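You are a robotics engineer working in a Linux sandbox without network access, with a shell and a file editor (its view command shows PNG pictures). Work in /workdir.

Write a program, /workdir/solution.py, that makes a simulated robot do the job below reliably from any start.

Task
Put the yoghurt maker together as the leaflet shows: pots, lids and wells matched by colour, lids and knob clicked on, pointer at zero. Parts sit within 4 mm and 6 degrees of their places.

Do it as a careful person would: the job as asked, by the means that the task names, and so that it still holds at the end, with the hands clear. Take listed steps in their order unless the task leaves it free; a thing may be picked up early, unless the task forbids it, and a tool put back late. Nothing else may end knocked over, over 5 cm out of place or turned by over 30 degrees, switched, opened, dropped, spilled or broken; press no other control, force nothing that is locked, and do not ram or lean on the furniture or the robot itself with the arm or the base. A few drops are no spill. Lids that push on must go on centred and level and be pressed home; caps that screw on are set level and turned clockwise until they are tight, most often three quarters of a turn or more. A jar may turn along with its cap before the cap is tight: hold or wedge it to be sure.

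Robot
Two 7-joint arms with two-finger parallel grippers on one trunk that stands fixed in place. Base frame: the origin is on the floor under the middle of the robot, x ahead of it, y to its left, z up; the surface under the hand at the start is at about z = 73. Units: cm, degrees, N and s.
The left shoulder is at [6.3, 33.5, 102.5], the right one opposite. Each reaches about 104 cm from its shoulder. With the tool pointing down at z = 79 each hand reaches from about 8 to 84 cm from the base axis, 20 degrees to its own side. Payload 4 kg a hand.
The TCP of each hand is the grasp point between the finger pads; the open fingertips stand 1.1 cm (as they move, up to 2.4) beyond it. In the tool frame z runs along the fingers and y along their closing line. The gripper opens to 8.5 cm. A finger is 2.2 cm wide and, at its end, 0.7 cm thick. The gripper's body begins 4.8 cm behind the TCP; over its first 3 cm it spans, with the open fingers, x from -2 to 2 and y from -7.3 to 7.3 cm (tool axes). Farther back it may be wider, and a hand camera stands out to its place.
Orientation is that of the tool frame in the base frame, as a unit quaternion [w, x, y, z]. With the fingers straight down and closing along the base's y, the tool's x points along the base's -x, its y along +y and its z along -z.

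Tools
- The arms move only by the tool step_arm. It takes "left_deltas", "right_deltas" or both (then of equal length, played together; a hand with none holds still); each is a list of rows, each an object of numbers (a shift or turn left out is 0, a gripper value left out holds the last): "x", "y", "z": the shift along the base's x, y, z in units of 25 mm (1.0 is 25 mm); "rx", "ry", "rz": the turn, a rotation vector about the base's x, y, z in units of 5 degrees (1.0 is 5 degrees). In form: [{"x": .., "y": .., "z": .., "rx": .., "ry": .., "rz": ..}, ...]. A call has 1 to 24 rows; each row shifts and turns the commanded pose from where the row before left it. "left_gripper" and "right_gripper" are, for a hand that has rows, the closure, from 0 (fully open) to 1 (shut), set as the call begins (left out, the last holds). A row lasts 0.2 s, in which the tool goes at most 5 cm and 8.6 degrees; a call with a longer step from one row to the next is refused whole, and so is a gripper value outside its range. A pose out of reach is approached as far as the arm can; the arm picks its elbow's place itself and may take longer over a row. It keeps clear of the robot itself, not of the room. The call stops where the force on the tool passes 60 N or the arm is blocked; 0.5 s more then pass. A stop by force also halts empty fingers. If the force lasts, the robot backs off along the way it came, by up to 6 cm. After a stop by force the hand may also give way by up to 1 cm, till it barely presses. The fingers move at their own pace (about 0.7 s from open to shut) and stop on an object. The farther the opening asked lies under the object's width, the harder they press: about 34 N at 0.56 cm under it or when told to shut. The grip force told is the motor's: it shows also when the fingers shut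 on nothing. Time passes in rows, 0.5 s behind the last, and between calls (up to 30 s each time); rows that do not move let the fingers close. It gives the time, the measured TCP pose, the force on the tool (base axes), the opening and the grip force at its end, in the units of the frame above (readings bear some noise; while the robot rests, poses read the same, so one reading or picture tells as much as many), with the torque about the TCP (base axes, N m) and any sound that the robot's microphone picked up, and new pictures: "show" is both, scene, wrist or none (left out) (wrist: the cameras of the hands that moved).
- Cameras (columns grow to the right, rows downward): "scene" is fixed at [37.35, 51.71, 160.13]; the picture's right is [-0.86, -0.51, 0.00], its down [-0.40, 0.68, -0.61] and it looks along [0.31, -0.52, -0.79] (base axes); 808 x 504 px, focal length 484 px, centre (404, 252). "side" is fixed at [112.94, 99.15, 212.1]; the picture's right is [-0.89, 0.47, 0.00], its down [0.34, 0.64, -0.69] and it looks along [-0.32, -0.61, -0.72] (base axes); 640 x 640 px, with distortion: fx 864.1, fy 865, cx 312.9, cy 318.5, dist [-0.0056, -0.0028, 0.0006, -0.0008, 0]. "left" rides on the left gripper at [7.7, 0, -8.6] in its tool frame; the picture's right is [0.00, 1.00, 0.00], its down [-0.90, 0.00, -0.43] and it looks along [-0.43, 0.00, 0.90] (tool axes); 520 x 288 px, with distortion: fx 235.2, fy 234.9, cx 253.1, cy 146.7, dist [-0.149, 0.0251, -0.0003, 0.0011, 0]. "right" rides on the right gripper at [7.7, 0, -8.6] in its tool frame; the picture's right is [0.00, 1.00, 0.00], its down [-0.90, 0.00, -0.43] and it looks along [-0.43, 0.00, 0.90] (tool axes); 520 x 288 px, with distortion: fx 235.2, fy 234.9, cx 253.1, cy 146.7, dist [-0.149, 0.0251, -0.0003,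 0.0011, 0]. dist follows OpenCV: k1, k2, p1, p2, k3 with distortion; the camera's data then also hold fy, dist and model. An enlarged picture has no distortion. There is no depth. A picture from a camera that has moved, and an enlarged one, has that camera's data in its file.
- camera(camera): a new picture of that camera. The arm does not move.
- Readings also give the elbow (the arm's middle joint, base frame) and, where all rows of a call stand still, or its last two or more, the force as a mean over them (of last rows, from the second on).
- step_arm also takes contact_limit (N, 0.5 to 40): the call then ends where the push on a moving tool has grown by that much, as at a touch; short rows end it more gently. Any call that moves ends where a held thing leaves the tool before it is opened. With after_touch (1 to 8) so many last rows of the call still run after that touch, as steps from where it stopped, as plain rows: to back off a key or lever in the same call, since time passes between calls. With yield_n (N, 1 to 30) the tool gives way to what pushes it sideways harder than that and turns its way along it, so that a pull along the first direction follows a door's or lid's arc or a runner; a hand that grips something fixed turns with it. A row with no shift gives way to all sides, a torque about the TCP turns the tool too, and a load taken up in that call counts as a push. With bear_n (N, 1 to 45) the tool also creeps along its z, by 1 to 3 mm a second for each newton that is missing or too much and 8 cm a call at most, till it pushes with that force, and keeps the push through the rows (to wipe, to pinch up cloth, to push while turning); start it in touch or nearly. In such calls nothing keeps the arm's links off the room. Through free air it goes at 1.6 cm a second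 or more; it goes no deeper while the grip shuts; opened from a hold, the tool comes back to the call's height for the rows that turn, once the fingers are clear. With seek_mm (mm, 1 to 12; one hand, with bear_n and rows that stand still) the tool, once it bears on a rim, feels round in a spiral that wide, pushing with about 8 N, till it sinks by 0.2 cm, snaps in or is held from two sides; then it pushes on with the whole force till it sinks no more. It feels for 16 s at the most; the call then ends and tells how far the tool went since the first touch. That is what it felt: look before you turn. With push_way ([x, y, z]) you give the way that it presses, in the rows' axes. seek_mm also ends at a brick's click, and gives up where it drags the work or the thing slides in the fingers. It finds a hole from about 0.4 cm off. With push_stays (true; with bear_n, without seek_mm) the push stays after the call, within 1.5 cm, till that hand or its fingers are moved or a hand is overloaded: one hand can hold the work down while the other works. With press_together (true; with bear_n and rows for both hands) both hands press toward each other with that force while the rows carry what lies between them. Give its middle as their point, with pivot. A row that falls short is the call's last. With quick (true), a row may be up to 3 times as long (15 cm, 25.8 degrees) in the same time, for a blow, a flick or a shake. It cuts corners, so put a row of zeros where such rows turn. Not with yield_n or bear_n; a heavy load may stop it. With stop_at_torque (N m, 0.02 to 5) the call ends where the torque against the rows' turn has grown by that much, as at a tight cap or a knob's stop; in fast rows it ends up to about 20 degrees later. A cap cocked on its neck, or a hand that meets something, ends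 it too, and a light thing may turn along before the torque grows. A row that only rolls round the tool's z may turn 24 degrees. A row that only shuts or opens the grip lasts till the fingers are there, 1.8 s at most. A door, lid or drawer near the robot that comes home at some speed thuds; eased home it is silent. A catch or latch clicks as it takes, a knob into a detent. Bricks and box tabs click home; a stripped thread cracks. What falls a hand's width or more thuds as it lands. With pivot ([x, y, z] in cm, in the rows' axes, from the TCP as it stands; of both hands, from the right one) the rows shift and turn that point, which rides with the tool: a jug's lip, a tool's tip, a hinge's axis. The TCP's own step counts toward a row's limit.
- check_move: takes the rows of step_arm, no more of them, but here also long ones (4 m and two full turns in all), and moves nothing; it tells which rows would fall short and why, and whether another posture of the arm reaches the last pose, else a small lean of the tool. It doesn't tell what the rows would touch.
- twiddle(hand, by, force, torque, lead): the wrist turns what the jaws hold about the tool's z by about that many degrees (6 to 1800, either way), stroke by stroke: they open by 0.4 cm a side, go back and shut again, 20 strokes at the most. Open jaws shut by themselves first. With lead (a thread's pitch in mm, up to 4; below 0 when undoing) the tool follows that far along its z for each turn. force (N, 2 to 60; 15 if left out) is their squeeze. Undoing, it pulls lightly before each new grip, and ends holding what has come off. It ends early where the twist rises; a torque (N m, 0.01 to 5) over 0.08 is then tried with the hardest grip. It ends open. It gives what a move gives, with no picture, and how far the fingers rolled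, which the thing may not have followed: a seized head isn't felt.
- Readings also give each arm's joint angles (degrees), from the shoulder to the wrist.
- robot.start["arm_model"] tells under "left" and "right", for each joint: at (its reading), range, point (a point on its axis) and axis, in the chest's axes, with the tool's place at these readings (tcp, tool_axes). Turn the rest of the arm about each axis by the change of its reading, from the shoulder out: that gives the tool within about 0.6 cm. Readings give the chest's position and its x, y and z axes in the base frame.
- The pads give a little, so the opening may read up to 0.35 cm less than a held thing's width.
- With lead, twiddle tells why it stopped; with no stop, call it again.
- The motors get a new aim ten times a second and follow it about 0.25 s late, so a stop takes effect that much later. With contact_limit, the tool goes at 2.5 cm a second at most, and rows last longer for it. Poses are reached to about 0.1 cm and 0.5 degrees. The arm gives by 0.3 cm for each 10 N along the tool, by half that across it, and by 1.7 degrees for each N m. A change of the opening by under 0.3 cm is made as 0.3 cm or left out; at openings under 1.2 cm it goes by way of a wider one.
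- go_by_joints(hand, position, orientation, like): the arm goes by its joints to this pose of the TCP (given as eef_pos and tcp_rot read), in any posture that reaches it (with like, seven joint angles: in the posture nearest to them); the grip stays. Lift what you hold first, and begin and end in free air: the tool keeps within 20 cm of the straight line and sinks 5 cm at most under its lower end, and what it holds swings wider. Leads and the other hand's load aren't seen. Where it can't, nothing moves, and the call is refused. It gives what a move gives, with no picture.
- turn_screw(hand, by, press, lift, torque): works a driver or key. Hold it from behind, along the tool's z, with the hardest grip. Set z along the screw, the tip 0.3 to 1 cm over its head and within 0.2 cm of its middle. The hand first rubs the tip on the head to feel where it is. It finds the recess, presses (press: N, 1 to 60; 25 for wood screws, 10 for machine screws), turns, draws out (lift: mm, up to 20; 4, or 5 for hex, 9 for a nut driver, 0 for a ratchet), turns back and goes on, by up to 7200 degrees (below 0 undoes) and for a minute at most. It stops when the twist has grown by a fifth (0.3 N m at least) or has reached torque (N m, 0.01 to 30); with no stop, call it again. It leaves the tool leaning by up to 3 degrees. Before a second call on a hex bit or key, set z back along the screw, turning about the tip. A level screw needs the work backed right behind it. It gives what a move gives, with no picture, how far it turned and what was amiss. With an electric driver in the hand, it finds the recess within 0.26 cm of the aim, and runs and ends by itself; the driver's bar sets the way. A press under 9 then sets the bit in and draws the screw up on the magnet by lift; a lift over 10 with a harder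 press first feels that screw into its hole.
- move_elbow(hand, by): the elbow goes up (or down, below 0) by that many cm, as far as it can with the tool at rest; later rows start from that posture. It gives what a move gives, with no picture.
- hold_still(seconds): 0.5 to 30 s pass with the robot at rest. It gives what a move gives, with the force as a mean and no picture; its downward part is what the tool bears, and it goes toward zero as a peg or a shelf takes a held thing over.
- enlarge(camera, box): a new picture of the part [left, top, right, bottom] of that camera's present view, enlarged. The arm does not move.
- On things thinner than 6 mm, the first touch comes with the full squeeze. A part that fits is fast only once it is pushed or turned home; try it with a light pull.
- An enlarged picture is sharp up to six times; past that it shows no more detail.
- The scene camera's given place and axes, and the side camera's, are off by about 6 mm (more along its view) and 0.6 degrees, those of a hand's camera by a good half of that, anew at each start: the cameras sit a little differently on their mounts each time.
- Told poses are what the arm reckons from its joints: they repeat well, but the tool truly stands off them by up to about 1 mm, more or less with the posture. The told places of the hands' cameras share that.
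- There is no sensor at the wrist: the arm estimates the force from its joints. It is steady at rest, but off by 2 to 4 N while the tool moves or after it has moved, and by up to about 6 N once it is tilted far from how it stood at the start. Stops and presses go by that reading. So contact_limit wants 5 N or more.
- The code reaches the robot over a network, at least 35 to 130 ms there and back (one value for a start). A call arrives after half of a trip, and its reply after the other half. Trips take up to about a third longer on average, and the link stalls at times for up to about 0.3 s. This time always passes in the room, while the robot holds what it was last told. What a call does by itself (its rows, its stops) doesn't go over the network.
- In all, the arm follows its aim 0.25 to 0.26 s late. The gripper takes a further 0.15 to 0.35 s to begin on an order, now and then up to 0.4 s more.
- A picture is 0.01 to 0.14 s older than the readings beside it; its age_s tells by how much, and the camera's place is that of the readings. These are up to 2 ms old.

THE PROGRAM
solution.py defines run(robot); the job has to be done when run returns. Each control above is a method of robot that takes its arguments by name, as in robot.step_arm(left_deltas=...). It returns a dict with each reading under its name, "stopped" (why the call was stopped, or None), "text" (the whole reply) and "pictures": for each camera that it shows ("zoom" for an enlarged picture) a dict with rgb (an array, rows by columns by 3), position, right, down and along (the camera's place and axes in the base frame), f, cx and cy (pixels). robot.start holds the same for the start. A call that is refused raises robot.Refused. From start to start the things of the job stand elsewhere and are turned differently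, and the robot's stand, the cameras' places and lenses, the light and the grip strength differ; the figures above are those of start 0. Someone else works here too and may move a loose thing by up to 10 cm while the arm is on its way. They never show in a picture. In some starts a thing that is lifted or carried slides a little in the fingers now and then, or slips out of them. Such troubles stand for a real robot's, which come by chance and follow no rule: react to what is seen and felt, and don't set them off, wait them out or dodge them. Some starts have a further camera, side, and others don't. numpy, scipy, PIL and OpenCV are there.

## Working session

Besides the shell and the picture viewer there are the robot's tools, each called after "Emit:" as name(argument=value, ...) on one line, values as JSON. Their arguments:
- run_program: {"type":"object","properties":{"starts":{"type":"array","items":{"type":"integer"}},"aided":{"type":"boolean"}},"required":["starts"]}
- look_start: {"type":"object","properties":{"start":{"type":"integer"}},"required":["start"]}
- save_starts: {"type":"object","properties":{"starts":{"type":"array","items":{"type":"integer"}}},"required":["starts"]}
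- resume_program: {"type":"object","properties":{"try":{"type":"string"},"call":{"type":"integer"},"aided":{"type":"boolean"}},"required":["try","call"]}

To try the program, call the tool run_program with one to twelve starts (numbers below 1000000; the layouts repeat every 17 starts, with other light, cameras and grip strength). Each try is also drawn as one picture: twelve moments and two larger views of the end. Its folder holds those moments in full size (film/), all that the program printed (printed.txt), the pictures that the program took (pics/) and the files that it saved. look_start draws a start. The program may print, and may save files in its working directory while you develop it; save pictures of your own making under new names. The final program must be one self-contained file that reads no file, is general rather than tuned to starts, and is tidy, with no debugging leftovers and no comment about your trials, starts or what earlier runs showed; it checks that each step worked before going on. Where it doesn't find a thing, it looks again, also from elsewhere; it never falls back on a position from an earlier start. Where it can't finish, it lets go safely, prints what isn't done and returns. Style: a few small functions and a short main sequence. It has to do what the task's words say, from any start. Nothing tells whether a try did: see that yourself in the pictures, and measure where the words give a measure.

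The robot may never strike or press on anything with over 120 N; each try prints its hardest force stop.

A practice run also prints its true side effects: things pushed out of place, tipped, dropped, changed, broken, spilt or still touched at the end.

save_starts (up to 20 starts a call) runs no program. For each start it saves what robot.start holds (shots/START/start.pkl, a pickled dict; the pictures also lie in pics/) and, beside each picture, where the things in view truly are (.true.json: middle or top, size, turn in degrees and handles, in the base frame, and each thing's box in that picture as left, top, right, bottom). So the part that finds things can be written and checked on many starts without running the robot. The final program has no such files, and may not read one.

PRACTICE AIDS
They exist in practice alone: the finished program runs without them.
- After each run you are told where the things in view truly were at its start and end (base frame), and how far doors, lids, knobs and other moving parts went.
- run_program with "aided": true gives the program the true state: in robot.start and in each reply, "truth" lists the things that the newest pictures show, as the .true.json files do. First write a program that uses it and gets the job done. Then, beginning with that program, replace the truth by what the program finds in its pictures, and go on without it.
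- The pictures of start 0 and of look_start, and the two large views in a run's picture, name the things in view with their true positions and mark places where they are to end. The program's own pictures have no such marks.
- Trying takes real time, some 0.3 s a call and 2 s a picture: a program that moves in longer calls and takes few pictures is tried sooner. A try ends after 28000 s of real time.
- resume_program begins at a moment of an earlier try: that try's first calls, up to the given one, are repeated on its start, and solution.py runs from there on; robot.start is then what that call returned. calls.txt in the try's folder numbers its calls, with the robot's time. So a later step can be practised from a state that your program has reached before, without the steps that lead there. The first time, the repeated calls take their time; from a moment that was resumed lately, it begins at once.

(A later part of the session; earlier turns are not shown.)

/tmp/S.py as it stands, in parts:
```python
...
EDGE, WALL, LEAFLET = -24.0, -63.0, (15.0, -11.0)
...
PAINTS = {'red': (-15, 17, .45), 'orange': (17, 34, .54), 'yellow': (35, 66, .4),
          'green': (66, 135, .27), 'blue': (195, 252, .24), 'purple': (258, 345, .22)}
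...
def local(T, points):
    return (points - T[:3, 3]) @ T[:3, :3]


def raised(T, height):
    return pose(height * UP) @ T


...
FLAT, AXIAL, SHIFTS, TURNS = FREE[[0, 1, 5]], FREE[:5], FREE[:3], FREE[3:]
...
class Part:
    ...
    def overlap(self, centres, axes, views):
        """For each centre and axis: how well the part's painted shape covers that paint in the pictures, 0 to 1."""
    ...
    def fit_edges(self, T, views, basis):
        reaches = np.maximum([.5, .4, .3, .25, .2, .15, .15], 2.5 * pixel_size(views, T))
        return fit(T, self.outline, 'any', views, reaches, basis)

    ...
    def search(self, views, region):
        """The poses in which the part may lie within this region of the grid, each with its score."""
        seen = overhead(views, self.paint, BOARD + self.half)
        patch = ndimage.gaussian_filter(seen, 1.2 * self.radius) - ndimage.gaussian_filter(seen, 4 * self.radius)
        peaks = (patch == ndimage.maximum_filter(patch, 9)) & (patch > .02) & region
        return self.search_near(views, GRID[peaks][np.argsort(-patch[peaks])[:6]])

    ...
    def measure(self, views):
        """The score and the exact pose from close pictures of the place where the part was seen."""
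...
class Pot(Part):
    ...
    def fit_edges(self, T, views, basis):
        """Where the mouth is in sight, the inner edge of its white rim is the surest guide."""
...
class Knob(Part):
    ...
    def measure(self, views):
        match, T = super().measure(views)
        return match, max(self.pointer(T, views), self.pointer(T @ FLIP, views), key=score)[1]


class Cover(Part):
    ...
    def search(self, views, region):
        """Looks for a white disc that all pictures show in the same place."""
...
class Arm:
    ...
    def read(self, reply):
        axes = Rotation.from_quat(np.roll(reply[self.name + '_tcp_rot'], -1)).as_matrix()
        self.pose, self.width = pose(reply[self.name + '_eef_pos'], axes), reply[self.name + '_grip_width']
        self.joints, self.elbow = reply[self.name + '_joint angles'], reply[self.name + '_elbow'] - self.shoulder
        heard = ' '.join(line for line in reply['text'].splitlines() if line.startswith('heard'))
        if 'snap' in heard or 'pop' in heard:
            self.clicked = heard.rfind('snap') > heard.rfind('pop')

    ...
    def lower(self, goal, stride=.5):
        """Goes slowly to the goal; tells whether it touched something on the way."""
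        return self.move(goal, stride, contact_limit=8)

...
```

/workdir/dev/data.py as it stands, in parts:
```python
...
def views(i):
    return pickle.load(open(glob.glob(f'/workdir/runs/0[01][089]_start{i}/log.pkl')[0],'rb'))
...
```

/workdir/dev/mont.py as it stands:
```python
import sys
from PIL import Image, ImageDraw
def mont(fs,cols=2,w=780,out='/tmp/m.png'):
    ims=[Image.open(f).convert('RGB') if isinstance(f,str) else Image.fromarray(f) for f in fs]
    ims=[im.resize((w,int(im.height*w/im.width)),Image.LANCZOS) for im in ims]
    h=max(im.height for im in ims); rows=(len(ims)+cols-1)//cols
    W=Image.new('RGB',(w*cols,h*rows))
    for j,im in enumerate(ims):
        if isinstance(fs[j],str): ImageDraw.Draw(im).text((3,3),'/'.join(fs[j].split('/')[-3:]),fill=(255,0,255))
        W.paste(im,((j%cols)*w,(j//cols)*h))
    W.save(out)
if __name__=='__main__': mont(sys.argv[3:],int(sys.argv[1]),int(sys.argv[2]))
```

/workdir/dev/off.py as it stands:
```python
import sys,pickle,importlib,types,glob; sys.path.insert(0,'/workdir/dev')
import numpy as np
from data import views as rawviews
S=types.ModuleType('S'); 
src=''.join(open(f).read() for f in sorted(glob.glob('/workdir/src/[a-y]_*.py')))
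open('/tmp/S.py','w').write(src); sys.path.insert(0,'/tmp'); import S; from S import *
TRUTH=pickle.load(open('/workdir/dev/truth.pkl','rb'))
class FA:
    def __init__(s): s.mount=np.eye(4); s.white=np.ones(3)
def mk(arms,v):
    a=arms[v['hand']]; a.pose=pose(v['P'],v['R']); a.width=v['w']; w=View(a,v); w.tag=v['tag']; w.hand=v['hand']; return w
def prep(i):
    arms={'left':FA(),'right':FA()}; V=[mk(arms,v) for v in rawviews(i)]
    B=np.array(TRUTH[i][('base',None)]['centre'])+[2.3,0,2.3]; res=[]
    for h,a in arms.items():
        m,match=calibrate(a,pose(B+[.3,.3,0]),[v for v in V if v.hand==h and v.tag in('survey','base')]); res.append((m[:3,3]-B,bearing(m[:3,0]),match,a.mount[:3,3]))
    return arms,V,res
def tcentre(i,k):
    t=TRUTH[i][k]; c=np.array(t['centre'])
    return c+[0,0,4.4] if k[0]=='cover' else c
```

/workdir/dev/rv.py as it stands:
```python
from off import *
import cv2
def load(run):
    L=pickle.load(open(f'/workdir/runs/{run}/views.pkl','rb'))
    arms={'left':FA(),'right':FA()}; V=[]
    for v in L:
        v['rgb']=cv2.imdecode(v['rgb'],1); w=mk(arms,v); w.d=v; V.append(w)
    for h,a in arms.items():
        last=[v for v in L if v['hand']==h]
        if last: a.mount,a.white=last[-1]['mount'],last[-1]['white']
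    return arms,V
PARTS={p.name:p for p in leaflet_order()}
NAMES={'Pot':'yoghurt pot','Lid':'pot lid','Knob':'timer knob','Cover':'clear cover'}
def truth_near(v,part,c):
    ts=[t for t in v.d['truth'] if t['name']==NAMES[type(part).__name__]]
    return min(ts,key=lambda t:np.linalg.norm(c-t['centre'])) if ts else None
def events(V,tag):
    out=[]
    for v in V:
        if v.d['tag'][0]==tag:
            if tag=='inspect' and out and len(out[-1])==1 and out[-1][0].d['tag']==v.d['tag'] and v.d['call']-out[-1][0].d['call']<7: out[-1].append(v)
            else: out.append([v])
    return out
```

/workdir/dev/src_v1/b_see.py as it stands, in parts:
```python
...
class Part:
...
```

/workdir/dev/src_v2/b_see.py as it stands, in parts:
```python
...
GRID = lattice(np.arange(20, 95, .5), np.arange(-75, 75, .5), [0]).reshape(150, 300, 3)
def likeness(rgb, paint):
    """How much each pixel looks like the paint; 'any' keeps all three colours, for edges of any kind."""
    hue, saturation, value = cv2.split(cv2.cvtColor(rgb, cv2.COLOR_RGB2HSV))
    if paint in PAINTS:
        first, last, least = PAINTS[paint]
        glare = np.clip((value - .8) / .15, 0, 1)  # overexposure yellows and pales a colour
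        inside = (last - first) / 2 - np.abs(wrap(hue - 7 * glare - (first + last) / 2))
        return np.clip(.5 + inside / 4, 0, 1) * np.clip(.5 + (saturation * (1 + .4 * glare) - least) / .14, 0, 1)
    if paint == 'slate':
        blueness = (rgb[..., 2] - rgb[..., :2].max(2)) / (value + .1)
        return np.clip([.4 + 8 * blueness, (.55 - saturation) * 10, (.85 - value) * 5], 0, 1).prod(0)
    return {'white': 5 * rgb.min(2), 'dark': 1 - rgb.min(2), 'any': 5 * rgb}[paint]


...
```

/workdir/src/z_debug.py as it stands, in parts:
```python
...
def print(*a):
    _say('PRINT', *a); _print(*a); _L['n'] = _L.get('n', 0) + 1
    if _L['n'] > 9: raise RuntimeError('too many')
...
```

Emit:
resume_program(try="022_start37", call=174, aided=true)

```text
start 37: the program ran to its end; ended at 350 s after 26 calls; force stops 0; side effects: none; picture: runs/023_start37/film.png
truly, at the start (base frame, cm): yoghurt pot middle [60.5, -23.0, 77.9], turned -90.0 degrees; yoghurt pot middle [50.6, -35.6, 77.9], turned 93.0 degrees; yoghurt pot middle [60.5, -14.5, 77.9], turned -90.0 degrees; yoghurt pot middle [51.5, -14.5, 77.9], turned -90.0 degrees; yoghurt pot middle [51.5, -23.0, 77.9], turned -90.0 degrees; yoghurt pot middle [60.7, -34.8, 77.9], turned -143.0 degrees; clear cover middle [54.3, 48.3, 79.7], turned 106.0 degrees; pot lid middle [44.4, 24.7, 75.2], turned -90.0 degrees; pot lid middle [39.5, -13.7, 75.2], turned 50.0 degrees; pot lid middle [36.9, -23.8, 75.2], turned 33.0 degrees; pot lid middle [53.3, 24.7, 75.2], turned -90.0 degrees; pot lid middle [62.2, 24.7, 75.2], turned -90.0 degrees; pot lid middle [39.1, -33.4, 75.2], turned -46.0 degrees; timer knob middle [34.5, 10.4, 75.4], turned -87.0 degrees; yoghurt maker base middle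 [51.1, 5.5, 76.7], turned -90.0 degrees; yoghurt maker board middle [50.0, 5.5, 73.7], turned -90.0 degrees
truly, at the end (base frame, cm): yoghurt pot middle [57.4, 13.6, 80.5], turned -60.0 degrees; yoghurt pot middle [57.4, 5.6, 80.5], turned 153.0 degrees; yoghurt pot middle [57.4, -2.4, 80.5], turned -104.0 degrees; yoghurt pot middle [51.5, -14.5, 77.9], turned -90.0 degrees; yoghurt pot middle [51.5, -23.0, 77.9], turned -90.0 degrees; yoghurt pot middle [60.7, -34.8, 77.9], turned -143.0 degrees; clear cover middle [54.3, 48.3, 79.7], turned 106.0 degrees; pot lid middle [57.4, 13.7, 83.7], turned -93.0 degrees; pot lid middle [57.4, 5.6, 83.5], turned 63.0 degrees; pot lid middle [57.4, -2.4, 83.5], turned 128.0 degrees; pot lid middle [53.3, 24.7, 75.2], turned -90.0 degrees; pot lid middle [62.2, 24.7, 75.2], turned -90.0 degrees; pot lid middle [39.1, -33.4, 75.2], turned -46.0 degrees; timer knob middle [34.5, 10.4, 75.4], turned -87.0 degrees; yoghurt maker base middle [51.1, 5.5, 76.7], turned -90.0 degrees; yoghurt maker board middle [50.0, 5.5, 73.7], turned -90.0 degrees
start [57.38 13.62 87.47] 7.09 [('pot', [57.4, 13.6, 80.5]), ('lid', [57.4, 13.6, 83.7])] False
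     [-0.1, -0.2, -0.3] []
     [-0.5, -0.1, -2.7] []
     [0.3, -2.0, -1.3] []
gripped [57.44 13.66 85.29] 5.69 [('pot', [57.4, 13.6, 80.5]), ('lid', [57.4, 13.7, 83.7])] False
     [1.8, 0.2, -4.4] []
lifted [57.34 13.65 86.14] 5.69 [('pot', [57.3, 13.6, 81.4]), ('lid', [57.3, 13.6, 84.5])] False
     [2.3, -2.7, -3.4] []
     [-0.8, -0.2, -0.7] []
released [57.25 13.73 85.44] 7.09 [('pot', [57.4, 13.6, 80.5]), ('lid', [57.4, 13.6, 83.7])] False
     [-0.8, 1.1, -0.1] []
     [-0.9, 1.2, -0.4] []
     [-1.0, 0.4, -1.5] []
touch [57.39 13.63 86.92] 0.0 [('pot', [57.4, 13.6, 80.5]), ('lid', [57.4, 13.6, 83.7])] False
     [-3.4, -4.1, 12.5] []
12 [57.44 13.66 86.88] 0.0 [('pot', [57.4, 13.6, 80.5]), ('lid', [57.5, 13.7, 83.6])] False
     [-5.5, -6.1, 19.4] []
20 [57.44 13.67 86.87] 0.0 [('pot', [57.4, 13.6, 80.5]), ('lid', [57.5, 13.7, 83.6])] False
     [-9.2, -9.6, 30.4] []
30 [57.46 13.69 86.88] 0.0 [('pot', [57.4, 13.6, 80.5]), ('lid', [57.5, 13.7, 83.6])] False
     [-12.3, -12.7, 40.2] []
40 [57.47 13.7  86.87] 0.0 [('pot', [57.4, 13.6, 80.5]), ('lid', [57.5, 13.7, 83.6])] False
     [2.2, 0.9, -2.7] []
end [57.29 13.52 87.82] 0.0 [('pot', [57.4, 13.6, 80.5]), ('lid', [57.4, 13.7, 83.7])] False
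```

```bash
cd /workdir; cat > dev/base.py <<'EOF'
import pickle,sys,glob
for d in sorted(glob.glob(f'/workdir/runs/{sys.argv[1]}*')):
    L=pickle.load(open(d+'/views.pkl','rb')); last=None; s=''
    for v in L:
        t=[t for t in v['truth'] if t['name']=='yoghurt maker base']
        if t:
            c=(*t[0]['centre'][:2],t[0]['yaw'])
            if c!=last: s+=f" {v['call']}:{v['tag'][1] or ''}{c}"; last=c
    print(d[-7:],s)
EOF
python dev/base.py 022; sed -n '/inspect green lid at \[51/,/seat yellow lid/p' runs/022_start46/log.txt | cut -c1-200 | sed 's/ cpu.*//' ; grep -A3 "plan red lid" runs/022_start42/log.txt | head -1;  sed -n '/plan red lid/,/press_home red lid/p' runs/022_start42/log.txt | cut -c1-200| sed 's/ cpu.*//'
```

```text
start34  6:(66.1, -9.5, -90.0)
start37  8:(51.1, 5.5, -90.0)
start38  8:(61.1, 5.5, -90.0)
start41  8:(56.1, 5.5, -90.0)
start42  8:(56.1, 5.5, -90.0) 104:green pot(55.9, 5.3, -91.0)
start44  8:(66.1, 10.5, -90.0)
start46  8:(61.1, -4.5, -90.0) 68:green pot(61.0, -4.6, -91.0)
start47  8:(56.1, 5.5, -90.0)
start48  8:(61.1, 5.5, -90.0)
[120   234] inspect green lid at [51.5, -32.9, 75.2] err [0.01, 0.15, 0.0] tilt 0.0/0 seat  best 0.58
[120   234] plan green lid right direct lean [-0.0, 0.0] yaw 45
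[126   247] pick green lid at [51.5, -32.9, 75.2] err [0.01, 0.15, 0.0] tilt 0.0/0 w 5.66 shift [0.04, 0.01] best 0.76
[130   255]       right {'contact_limit': 8} [67.43, -12.38, 85.79] w 5.66 F [1.0, 0.0, 1.0] [] the force on the tool changed by as much
[133   260] seat green lid [0.16, 0.09, 0.47] clicked False best 0.00
[140   268] inspect green lid at [67.4, -12.2, 83.8] err [-0.11, 0.21, -0.32] tilt 15.8/16 seat [-0.01, 0.19, 0.28] best 0.50
[140   268] PRINT green lid: the fingers find no room around it; looking again
[167   294] survey  green lid ([67.5, -12.3, 84.0], 14); yellow lid ([51.3, -24.4, 75.3], 1); red lid ([46.8, 16.6, 75.1], 1); purple pot ([74.3, -41.8, 77.6], 2); orange pot ([61.4, -32.6, 78.3], 3);
[172   324] inspect green lid at [67.5, -12.4, 84.0] err [0.04, 0.01, -0.15] tilt 15.6/16 seat [0.15, -0.01, 0.45] best 0.57
[172   324] plan green lid right direct lean [3.0, 3.0] yaw 46
[179   338] pick green lid at [67.5, -12.4, 84.0] err [0.04, 0.01, -0.15] tilt 15.6/16 w 5.66 shift [-0.04, 0.04] best 0.78
[185   347]       right {'contact_limit': 8} [67.2, -12.5, 85.29] w 5.66 F [-1.0, 0.0, 2.0] [] the force on the tool changed by as much
[188   351] seat green lid [0.12, 0.09, -0.32] clicked False best 0.00
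[194   358] inspect green lid at [67.2, -12.6, 83.6] err [-0.11, 0.12, -0.06] tilt 0.0/0 seat [-0.2, -0.2, 0.14] best 0.57
[197   366]       right {'contact_limit': 8} [67.18, -12.57, 86.76] w 0.0 F [1.0, -1.0, 1.0] [] the force on the tool changed by as much
[198   368]       right {'bear_n': 30} [67.18, -12.58, 86.59] w 0.0 F [-8.0, -4.0, 28.0] ['heard: snap'] 
[199   368] press_home green lid [-0.2, -0.2, 0.14] clicked True best 0.00
[205   376] inspect green lid at [67.2, -12.6, 83.6] err [-0.12, 0.13, 0.1] tilt 0.0/0 seat [-0.21, -0.19, 0.1] best 0.60
[209   381] inspect yellow lid at [51.5, -24.3, 75.2] err [-0.04, 0.18, 0.0] tilt 0.0/0 seat  best 0.73
[209   381] plan yellow lid right direct lean [5.0, -9.0] yaw -61
[215   396] pick yellow lid at [51.5, -24.3, 75.2] err [-0.04, 0.18, 0.0] tilt 0.0/0 w 5.66 shift [0.03, -0.04] best 0.90
[220   406]       right {'contact_limit': 8} [67.31, -4.4, 85.79] w 5.66 F [1.0, 1.0, 1.0] [] the force on the tool changed by as much
[223   410] seat yellow lid [0.18, 0.16, 0.17] clicked False best 0.00
[240   457] plan red lid left direct lean [-0.0, 0.0] yaw -45 cpu 0.4
[240   457] plan red lid left direct lean [-0.0, 0.0] yaw -45
[247   475] pick red lid at [49.3, 24.8, 75.2] err [-0.06, 0.12, 0.0] tilt 0.0/0 w 5.68 shift [0.02, -0.19] best 0.79
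[251   482]       left {'contact_limit': 8} [62.32, 13.25, 85.46] w 5.68 F [1.0, 1.0, -1.0] [] the force on the tool changed by as much
[254   486] seat red lid [0.09, 0.02, -0.08] clicked False best 0.00
[261   495] inspect red lid at [62.4, 13.2, 83.8] err [-0.12, -0.03, -0.08] tilt 0.0/10 seat [0.1, 0.02, 0.32] best 0.65
[264   503]       left {'contact_limit': 8} [62.41, 13.22, 87.2] w 0.0 F [1.0, 2.0, 0.0] [] the force on the tool changed by as much
[265   505]       left {'bear_n': 30} [62.47, 13.21, 86.63] w 0.0 F [-7.0, 5.0, 26.0] ['heard: snap'] 
[266   506] press_home red lid [0.1, 0.02, 0.32] clicked True best 0.00
```

```bash
cd /workdir; for s in 42 46; do awk '/plan green pot right direct/{f=1} f{print} /inspect yellow pot/{if(f)exit}' runs/022_start$s/log.txt | cut -c1-200| sed 's/ cpu.*//'; done; python - <<'EOF'
import re,glob,numpy as np
rows={}
for d in sorted(glob.glob('/workdir/runs/022*')):
    L=open(d+'/log.txt').read().splitlines(); cur=None
    for l in L:
        m=re.search(r'\] pick (.*?) at',l)
        if m: cur=[m[1].split()[-1],d[-2:],[]]; continue
        if cur:
            m=re.search(r"(contact_limit': 8|bear_n': 10)\} \[.*?, .*?, (.*?)\]",l)
            if m: cur[2].append(float(m[2]))
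            m=re.search(r'\] (seat|set_aside) .*',l)
            if m:
                if m[1]=='seat': rows.setdefault(cur[0],[]).append((cur[2],'T' if 'True' in l else 'R' if 'RAISED' in l else '',cur[1]))
                cur=None
for k,v in rows.items():
    print(k,' '.join(f"{'>'.join('%.2f'%(z) for z in r[0])}{r[1]}" for r in sorted(v) if r[0]))
EOF
```

```text
[ 86   176] plan green pot right direct lean [3.0, -10.0] yaw -76
[ 92   189] pick green pot at [52.4, -47.4, 76.4] err [-0.11, 0.15, 0.0] tilt 0.0/0 w 5.28 shift [-0.04, 0.02] best 0.81
[ 97   201]       right {'contact_limit': 8} [62.37, -2.49, 83.44] w 5.28 F [0.0, 0.0, -3.0] [] the force on the tool changed by as much
[ 98   219]       right {'bear_n': 10} [61.84, -2.95, 82.12] w 5.28 F [4.0, -3.0, 6.0] ['the right tool went since the first touch: [-0.52, -0.45, 0.01]'] 
[100   222] seat green pot [-0.47, -0.52, 0.01] clicked False best 0.00
[106   228] inspect green pot at [61.9, -2.8, 80.6] err [-0.07, 0.04, 0.05] tilt 0.0/0 seat [-0.37, -0.31, 0.05] best 0.60
[110   233] inspect yellow pot at [64.2, -34.2, 77.9] err [-0.07, 0.11, 0.0] tilt 0.0/0 seat  best 0.77
[ 51   104] plan green pot right direct lean [20.0, -0.0] yaw -1
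[ 57   117] pick green pot at [79.1, -22.2, 76.4] err [-0.08, 0.18, 0.0] tilt 0.0/0 w 5.24 shift [0.04, 0.06] best 0.59
[ 62   128]       right {'contact_limit': 8} [67.33, -12.38, 83.39] w 5.24 F [0.0, 1.0, -2.0] [] the force on the tool changed by as much
[ 63   136]       right {'bear_n': 10} [66.98, -12.63, 82.14] w 5.24 F [-1.0, 2.0, -0.0] ['the right tool went since the first touch: [-0.42, -0.31, 0.02]'] it sank and bears again, or is held from
[ 65   138] seat green pot [-0.35, -0.18, 0.05] clicked False best 0.00
[ 70   144] inspect green pot at [67.1, -12.6, 80.7] err [-0.05, 0.2, 0.21] tilt 0.0/0 seat [-0.25, -0.22, 0.21] best 0.46
[ 75   152] inspect yellow pot at [61.6, -41.3, 77.9] err [0.06, 0.21, 0.0] tilt 0.0/0 seat  best 0.63
pot 82.02 82.03 82.09 82.10 82.10 82.10 82.10 82.11 82.11 82.11 82.11 82.11 82.11 82.12 82.12 82.12 82.12 82.13 82.13 82.14 82.14 82.14 82.15 82.15 82.15 82.16 82.17 82.17 82.17 82.17 82.17 82.17 82.18 82.18 82.19 82.19 82.20 82.20 82.21 82.22 82.24 82.27 82.38 82.46 83.39>82.14 83.42>82.08 83.43>82.07 83.44>82.09 83.44>82.12 83.52>82.20 83.66>82.12 83.73>82.13 83.83>82.22 84.60>83.43>83.28
lid 84.80T 84.86T 85.08T 85.14T 85.15T 85.15T 85.17T 85.17T 85.17T 85.18 85.20T 85.21T 85.21T 85.21T 85.22T 85.23 85.24T 85.24T 85.27 85.27T 85.27T 85.28T 85.29 85.31T 85.31T 85.31T 85.34T 85.34T 85.35T 85.36T 85.37T 85.39T 85.42T 85.43 85.44T 85.46 85.46 85.49 85.50T 85.51T 85.74>85.04 85.79 85.79 85.79 85.85>85.37T 85.92T 85.92>85.23 85.94>85.26T 85.95>85.27T 85.96>85.23T 86.00>85.31 86.05>85.17T 86.11>85.41T 86.17>85.50T 86.21>85.31T 86.32>85.32T
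knob 79.97T 80.02T 80.55>79.92T 80.59>79.99T 80.72>80.00T 80.77>80.08T 80.78>80.10T 80.80>79.83T 80.92>80.13T
cover 88.29 88.34 88.40 88.44 88.44 88.49 88.50 88.58 88.67 90.68>90.58>90.58R
```

```bash
cd /workdir; python - <<'EOF'
import re,glob
for d in sorted(glob.glob('/workdir/runs/022*')):
    L=open(d+'/log.txt').read().splitlines(); cur=None
    for i,l in enumerate(L):
        m=re.search(r'\] pick (.*?) at .* err (\[.*?\])',l)
        if m: cur=m[1]; e=m[2]
        if "'bear_n': 10" in l:
            t=[int(re.match(r'\[ *\d+ +(\d+)',x)[1]) for x in L[i-1:i+1]]; z=[re.search(r'\} \[.*?, .*?, (.*?)\]',x)[1] for x in L[i-1:i+1]]
            print(d[-2:],cur,e,z,t[1]-t[0],'s',re.search(r'touch: (\[.*?\])',l)[1] if 'touch:' in l else '',l.split("'] ")[-1][:40])
EOF
sed -n '/inspect cover/,$p' runs/022_start38/log.txt | cut -c1-200 | sed 's/ cpu.*//'
```

```text
34 green lid [0.03, -0.11, 0.0] ['86.17', '85.5'] 17 s [0.44, 0.28, -0.24] 
38 knob [0.05, 0.02, 0.0] ['80.78', '80.1'] 7 s [-0.19, 0.02, -0.72] it sank and bears again, or is held from
38 cover [0.04, 0.01, -0.18] ['90.68', '90.58'] 18 s [-0.61, 0.12, -0.07] 
38 cover [0.04, 0.01, -0.18] ['90.58', '90.58'] 16 s [-0.12, -0.93, 0.01] 
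41 orange lid [0.04, 0.13, 0.0] ['85.96', '85.23'] 3 s [-0.06, 0.09, -0.73] it sank and bears again, or is held from
41 knob [0.06, 0.03, 0.0] ['80.59', '79.99'] 4 s [-0.06, -0.05, -0.62] it sank and bears again, or is held from
42 green pot [-0.11, 0.15, 0.0] ['83.44', '82.12'] 18 s [-0.52, -0.45, 0.01] 
42 yellow pot [-0.07, 0.11, 0.0] ['83.83', '82.22'] 4 s [-0.08, -0.23, -1.61] it sank and bears again, or is held from
42 red pot [-0.13, -0.04, 0.0] ['83.43', '82.07'] 3 s [-0.04, -0.02, -1.21] it sank and bears again, or is held from
42 green lid [-0.09, 0.13, 0.0] ['85.94', '85.26'] 4 s [-0.14, -0.21, -0.57] it sank and bears again, or is held from
42 knob [-0.14, 0.09, 0.0] ['80.55', '79.92'] 18 s [-0.01, -0.06, 0.0] 
44 blue lid [0.05, 0.02, 0.0] ['86.0', '85.31'] 18 s [0.37, 0.03, 0.05] 
44 knob [0.05, 0.04, 0.0] ['80.72', '80.0'] 7 s [-0.2, 0.1, -0.75] it sank and bears again, or is held from
46 green pot [-0.08, 0.18, 0.0] ['83.39', '82.14'] 8 s [-0.42, -0.31, 0.02] it sank and bears again, or is held from
46 yellow pot [0.06, 0.21, 0.0] ['83.73', '82.13'] 4 s [-0.21, -0.13, -1.59] it sank and bears again, or is held from
46 yellow lid [-0.06, 0.05, -0.09] ['86.11', '85.41'] 18 s [0.09, -0.5, -0.05] 
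46 red lid [-0.13, 0.01, 0.0] ['86.05', '85.17'] 18 s [-0.42, -0.12, -0.44] 
46 purple pot [-0.0, 0.23, 0.0] ['83.66', '82.12'] 3 s [-0.17, -0.02, -1.53] it sank and bears again, or is held from
46 orange pot [0.03, 0.19, 0.0] ['83.44', '82.09'] 8 s [-0.17, -0.14, -0.02] it sank and bears again, or is held from
46 blue pot [-0.05, 0.17, 0.0] ['83.42', '82.08'] 3 s [-0.05, -0.06, -1.41] it sank and bears again, or is held from
46 purple lid [0.04, 0.17, 0.0] ['85.92', '85.23'] 5 s [-0.12, -0.1, -0.65] it sank and bears again, or is held from
46 orange lid [-0.15, 0.09, 0.0] ['86.32', '85.32'] 7 s [-0.31, -0.26, -0.98] it sank and bears again, or is held from
46 knob [-0.14, 0.08, 0.0] ['80.8', '79.83'] 9 s [-0.65, 0.02, -0.98] it sank and bears again, or is held from
47 yellow lid [-0.09, 0.06, 0.0] ['85.85', '85.37'] 17 s [0.33, -0.61, 0.03] 
47 knob [-0.26, 0.06, 0.0] ['80.77', '80.08'] 7 s [0.11, -0.07, -0.7] it sank and bears again, or is held from
48 yellow pot [0.12, 0.11, 0.0] ['83.52', '82.2'] 18 s [-0.02, 0.13, -0.02] 
48 red pot [0.12, 0.1, 0.0] ['84.6', '83.43'] 3 s [-0.09, 0.02, -1.2] it sank and bears again, or is held from
48 red pot [0.12, 0.1, 0.0] ['83.43', '83.28'] 17 s [0.03, 0.15, -0.13] 
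48 yellow lid [0.12, 0.12, 0.0] ['86.21', '85.31'] 6 s [-0.12, 0.23, -0.67] it sank and bears again, or is held from
48 red lid [0.2, 0.18, 0.0] ['85.95', '85.27'] 3 s [-0.04, 0.04, -0.68] it sank and bears again, or is held from
48 blue lid [0.22, 0.21, 0.0] ['85.74', '85.04'] 17 s [0.06, -0.01, -0.37] 
48 knob [0.11, 0.12, 0.0] ['80.92', '80.13'] 4 s [-0.18, -0.17, -0.8] it sank and bears again, or is held from
[449   816] inspect cover at [60.7, 47.1, 79.5] err [0.04, 0.01, -0.18] tilt 0.0/0 yawerr -0.4 seat  best 0.68
[449   816] plan cover left direct lean [0.0, 0.0] yaw 60
[455   827] pick cover at [60.7, 47.1, 79.5] err [0.04, 0.01, -0.18] tilt 0.0/0 yawerr -0.4 w 3.19 shift [-0.04, -0.03] best 0.81
[460   840]       left {'contact_limit': 8} [63.51, 5.56, 90.68] w 3.15 F [-2.0, -0.0, -1.0] [] the force on the tool changed by as much
[461   858]       left {'bear_n': 10} [62.9, 5.71, 90.58] w 3.15 F [1.0, -4.0, 4.0] ['the left tool went since the first touch: [-0.61, 0.12, -0.07]'] 
[462   874]       left {'bear_n': 10} [62.77, 4.79, 90.58] w 3.15 F [5.0, -1.0, 5.0] ['the left tool went since the first touch: [-0.12, -0.93, 0.01]'] 
[462   874] seat cover RAISED Setback('it does not go into its seat') best 0.00
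[462   874] PRINT cover: it does not go into its seat; looking again
[466   886]       left {'contact_limit': 8} [57.48, 38.51, 86.52] w 3.15 F [-2.0, -1.0, -1.0] [] the force on the tool changed by as much
[468   888] set_aside cover [-5.94, 33.01, -2.05] clicked False best 0.00
[494   914] survey  cover ([57.5, 38.5, 84.0], 1) maker [63.51, 5.5, 79.0] best 0.73
[499   926] inspect cover at [57.5, 38.5, 79.5] err [0.1, 0.0, -0.19] tilt 0.0/0 yawerr 0.4 seat  best 0.76
[499   926] plan cover left direct lean [0.0, 0.0] yaw 15
[505   936] pick cover at [57.5, 38.5, 79.5] err [0.1, 0.0, -0.19] tilt 0.0/0 yawerr 0.4 w 3.15 shift [-0.06, -0.04] best 0.70
[509   947]       left {'contact_limit': 8} [63.53, 5.55, 88.4] w 3.15 F [-2.0, -0.0, 1.0] [] the force on the tool changed by as much
[511   949] seat cover [0.06, -0.04, -0.18] clicked False best 0.00
[516   956] inspect cover at [63.5, 5.6, 82.1] err [0.02, -0.01, -0.23] tilt 0.0/0 yawerr 0.2 seat [0.01, 0.08, -0.23] best 0.93
[518   960] PRINT The yoghurt maker is put together.
```

```bash
cd /workdir/dev; cat viz.py; cat > /tmp/t.py <<'EOF'
import sys; sys.path.insert(0,'/workdir/dev')
from rv import *
from mont import mont
arms,V=load('022_start41'); ims=[]
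for ev in events(V,'inspect'):
    n=ev[0].d['tag'][1]; p=PARTS[n]
    p.pose=ev[0].d['poses'][n]; m,T=p.measure(ev)
    e=p.fit_edges(T,ev,SHIFTS)[0]; o=p.overlap(T[None,:3,3],T[None,:3,2],ev).item()
    print(ev[0].d['call'],n,ev[0].hand,f'{m:.2f} edge {e:.2f} overlap {o:.2f}',end=' | ')
    if m<.36: ims+=[v.picture['rgb'] for v in ev]
mont(ims[:12],4,380)
EOF
OMP_NUM_THREADS=1 python /tmp/t.py
```

```text
from off import *; from mont import mont
def crop(v,T,outline,paint=None,size=6,px=200,c=None):
    c=T[:3,3] if c is None else c
    uv=v.project(c); r=np.linalg.norm(v.project(c+size*v.pose[:3,0])-uv); k=px/2/r
    M=np.array([[k,0,px/2-k*uv[0]],[0,k,px/2-k*uv[1]]])
    if paint:
        v.sample(paint,np.zeros((1,3))); m=v.maps[(paint,*v.arm.white)]; im=np.dstack([np.nan_to_num(m,nan=.3).clip(0,1)*255]*3).astype('u1')
    else: im=v.picture['rgb']
    im=cv2.warpAffine(im,M,(px,px),flags=cv2.INTER_LINEAR)
    pts=outline(T,v.pose[:3,3])[0]
    for p in v.project(pts)*k+M[:,2]:
        if np.abs(p).max()<1e4: cv2.circle(im,tuple(np.round(p*16).astype(int)),14,(255,0,255),-1,cv2.LINE_AA,4)
    return im
49 green pot right 0.61 edge 0.76 overlap 0.58 | 68 green pot right 0.59 edge 0.79 overlap 0.50 | 72 yellow pot right 0.54 edge 0.69 overlap 0.54 | 89 yellow pot right 0.67 edge 0.82 overlap 0.60 | 93 red pot right 0.68 edge 0.86 overlap 0.57 | 111 red pot right 0.60 edge 0.82 overlap 0.50 | 115 green lid right 0.35 edge 0.36 overlap 0.82 | 134 green lid right 0.36 edge 0.38 overlap 0.70 | 139 yellow lid right 0.69 edge 0.73 overlap 0.82 | 158 yellow lid right 0.46 edge 0.51 overlap 0.70 | 162 red lid right 0.43 edge 0.44 overlap 0.82 | 182 red lid left 0.66 edge 0.73 overlap 0.70 | 187 purple pot right 0.50 edge 0.73 overlap 0.41 | 205 purple pot right 0.55 edge 0.77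 overlap 0.45 | 210 orange pot right 0.68 edge 0.83 overlap 0.59 | 228 orange pot right 0.53 edge 0.79 overlap 0.39 | 232 blue pot right 0.55 edge 0.80 overlap 0.42 | 249 blue pot right 0.61 edge 0.81 overlap 0.51 | 253 purple lid right 0.27 edge 0.24 overlap 0.80 | 284 purple lid left 0.28 edge 0.48 overlap 0.30 | 316 purple lid right 0.32 edge 0.30 overlap 0.80 | 336 purple lid right 0.37 edge 0.39 overlap 0.72 | 341 orange lid left 0.79 edge 0.84 overlap 0.80 | 362 orange lid left 0.71 edge 0.76 overlap 0.73 | 367 blue lid left 0.78 edge 0.83 overlap 0.80 | 387 blue lid left 0.70 edge 0.75 overlap 0.69 | 391 knob left 0.64 edge 0.80 overlap 0.59 | 408 knob left 0.67 edge 0.74 overlap 0.73 | 426 knob left 0.51 edge 0.61 overlap 0.71 | 450 knob left 0.67 edge 0.80 overlap 0.69 | 454 cover left 0.81 edge 0.78 overlap 0.57 | 471 cover left 0.80 edge 0.76 overlap 0.73 | 
```

View /tmp/m.png

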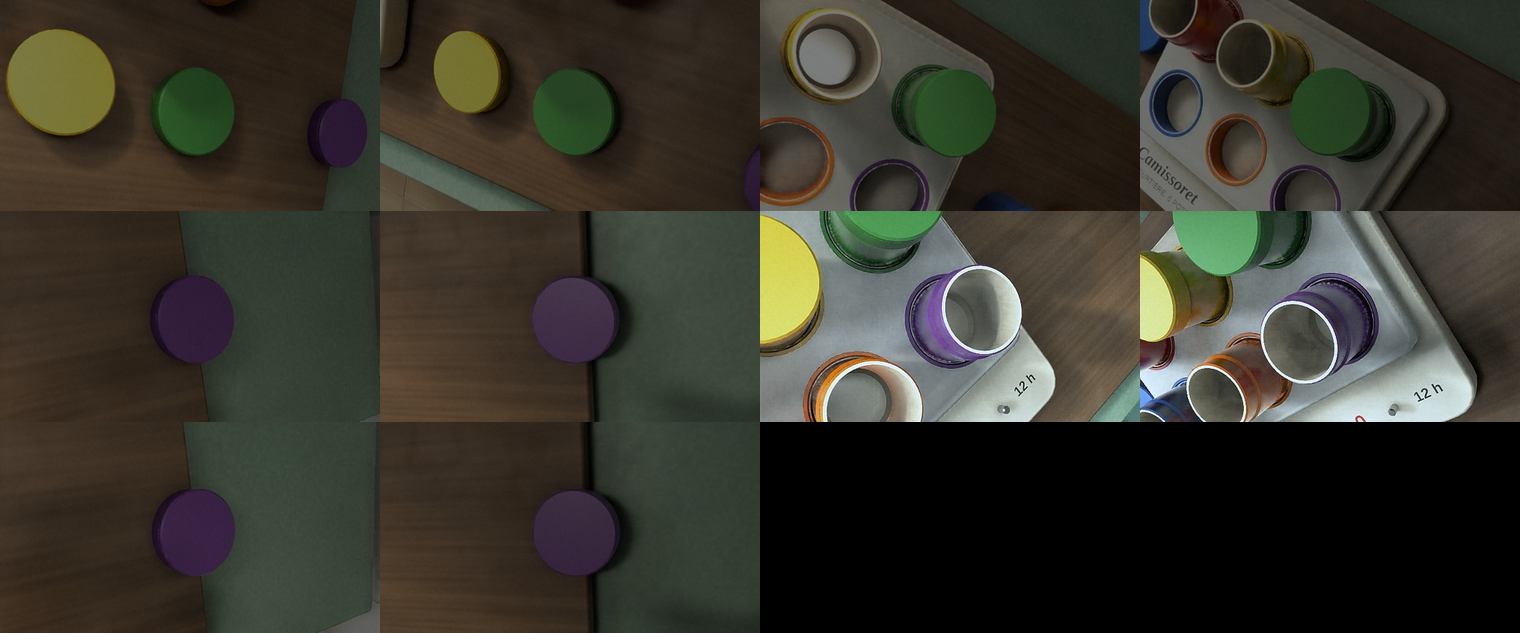

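```bash
cd /workdir; python - <<'EOF'
def sub(path, old, new, count=1):
    s = open(path).read()
    assert s.count(old) >= 1, (path, old)
    open(path, 'w').write(s.replace(old, new, count))
sub('src/b_see.py', '''    return {'white': 5 * rgb.min(2), 'dark': 1 - rgb.min(2), 'any': 5 * rgb}[paint]''',
'''    gain = max(5, 1.8 / (rgb.mean() + .02))
    return {'white': gain * rgb.min(2), 'dark': 1 - rgb.min(2), 'any': gain * rgb}[paint]''')
EOF
cat > dev/scores.py <<'EOF'
from rv import *
import sys,glob
from multiprocessing import Pool
def tr(v,p,T):
    ts=[t for t in v.d['truth'] if t['name']==NAMES[type(p).__name__]]
    return ts
def one(d):
    run=d.split('/')[-1]; arms,V=load(run); i=int(run.split('start')[1])%17; rows=[]
    views=[v for v in V if v.d['tag'][0]=='learn_maker' and v.d['target'] is None]; maker=V[-1].d['maker']
    x,y,_=np.moveaxis(local(maker,GRID),-1,0); region=(x>EDGE-2)&(np.abs(y)<-WALL)&((x<LEAFLET[0]+3)|(y<0)|(y>30))
    rec={}; o=Part.overlap
    def ov(s,c,a,v):
        r=o(s,c,a,v)
        if r.size==1: rec[tuple(c[0])]=r.item()
        return r
    Part.overlap=ov
    for n,p in list(PARTS.items())[:-1]:
        kind=type(p).__name__.lower(); c=tcentre(i,(kind,p.paint if p.paint in PAINTS else None)); f=p.search(views,region)
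        for ok in (True,False):
            g=[(m,rec[tuple(T[:3,3])]) for m,T in f if (np.linalg.norm(T[:3,3]-c)<2)==ok]
            if g: m,v=max(g); rows.append(('survey',kind,ok,m/max(v,1e-6)**.5,v,run,n,0))
    for ev in events(V,'inspect'):
        n=ev[0].d['tag'][1]; p=PARTS[n]
        if n=='cover' or len(ev)<2: continue
        p.pose=ev[0].d['poses'][n]; m,T=p.measure(ev); t=truth_near(ev[1],p,T[:3,3]); e=np.linalg.norm(T[:3,3]-t['centre']) if t else 9
        v=p.overlap(T[None,:3,3],T[None,:3,2],ev).item(); rows.append(('inspect',type(p).__name__.lower(),e<1,m/max(v,1e-6)**.5,v,run,n,e))
        if isinstance(p,Pot):
            q=PARTS[p.paint+' lid']; q.pose=raised(T,3); m,T=q.measure(ev); v=q.overlap(T[None,:3,3],T[None,:3,2],ev).item(); rows.append(('inspect','lid',False,m/max(v,1e-6)**.5,v,run,n,0))
    Part.overlap=o
    return rows
if __name__=='__main__':
    rows=sum(Pool(2).map(one,[d for a in sys.argv[1:] for d in sorted(glob.glob(f'/workdir/runs/{a}*'))],1),[]); pickle.dump(rows,open('/tmp/scores.pkl','wb'))
    for st in ('survey','inspect'):
        for k in ('pot','lid','knob'):
            for ok in (True,False):
                a=np.array([r[3:5] for r in rows if r[:3]==(st,k,ok)])
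                if len(a):
                    q=[0,5,50] if ok else [50,95,100]; P=lambda x:np.percentile(x,q).round(2)
                    print(st,k,ok,len(a),'edge',P(a[:,0]),'ov',P(a[:,1]),'sqrt',P(a[:,0]*a[:,1]**.5),'lin',P(a[:,0]*a[:,1]), np.percentile([r[7] for r in rows if r[:3]==(st,k,ok)],[50,95,100]).round(2) if ok and st=='inspect' else '')
EOF
cd dev; time OMP_NUM_THREADS=1 python scores.py 022 015
```

```text
survey pot True 84 edge [0.42 0.5  0.6 ] ov [0.45 0.52 0.65] sqrt [0.37 0.39 0.47] lin [0.26 0.31 0.37] 
survey pot False 84 edge [0.38 0.49 0.56] ov [0.65 0.72 0.74] sqrt [0.3  0.39 0.49] lin [0.25 0.31 0.42] 
survey lid True 84 edge [0.51 0.6  0.77] ov [0.56 0.69 0.84] sqrt [0.47 0.55 0.69] lin [0.42 0.5  0.64] 
survey lid False 84 edge [0.34 0.5  0.61] ov [0.52 0.64 0.66] sqrt [0.24 0.39 0.48] lin [0.17 0.3  0.38] 
survey knob True 14 edge [0.48 0.56 0.71] ov [0.46 0.51 0.62] sqrt [0.39 0.41 0.55] lin [0.28 0.31 0.43] 
survey knob False 14 edge [0.34 0.55 0.8 ] ov [0.4  0.44 0.44] sqrt [0.21 0.36 0.52] lin [0.14 0.23 0.34] 
inspect pot True 190 edge [0.43 0.65 1.02] ov [0.18 0.29 0.48] sqrt [0.36 0.51 0.68] lin [0.19 0.3  0.46] [0.16 0.25 0.33]
inspect pot False 7 edge [0.4  0.47 0.49] ov [0.65 0.71 0.71] sqrt [0.32 0.34 0.34] lin [0.25 0.26 0.26] 
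inspect lid True 175 edge [0.51 0.61 0.78] ov [0.64 0.69 0.74] sqrt [0.46 0.53 0.67] lin [0.4  0.45 0.57] [0.15 0.28 0.4 ]
inspect lid False 198 edge [0.45 0.72 0.91] ov [0.25 0.58 0.81] sqrt [0.21 0.34 0.81] lin [0.11 0.23 0.72] 
inspect knob True 34 edge [0.57 0.59 0.77] ov [0.42 0.61 0.67] sqrt [0.43 0.47 0.61] lin [0.28 0.39 0.5 ] [0.16 0.24 0.27]
real	3m16.865s
user	5m54.600s
sys	0m30.096s
```

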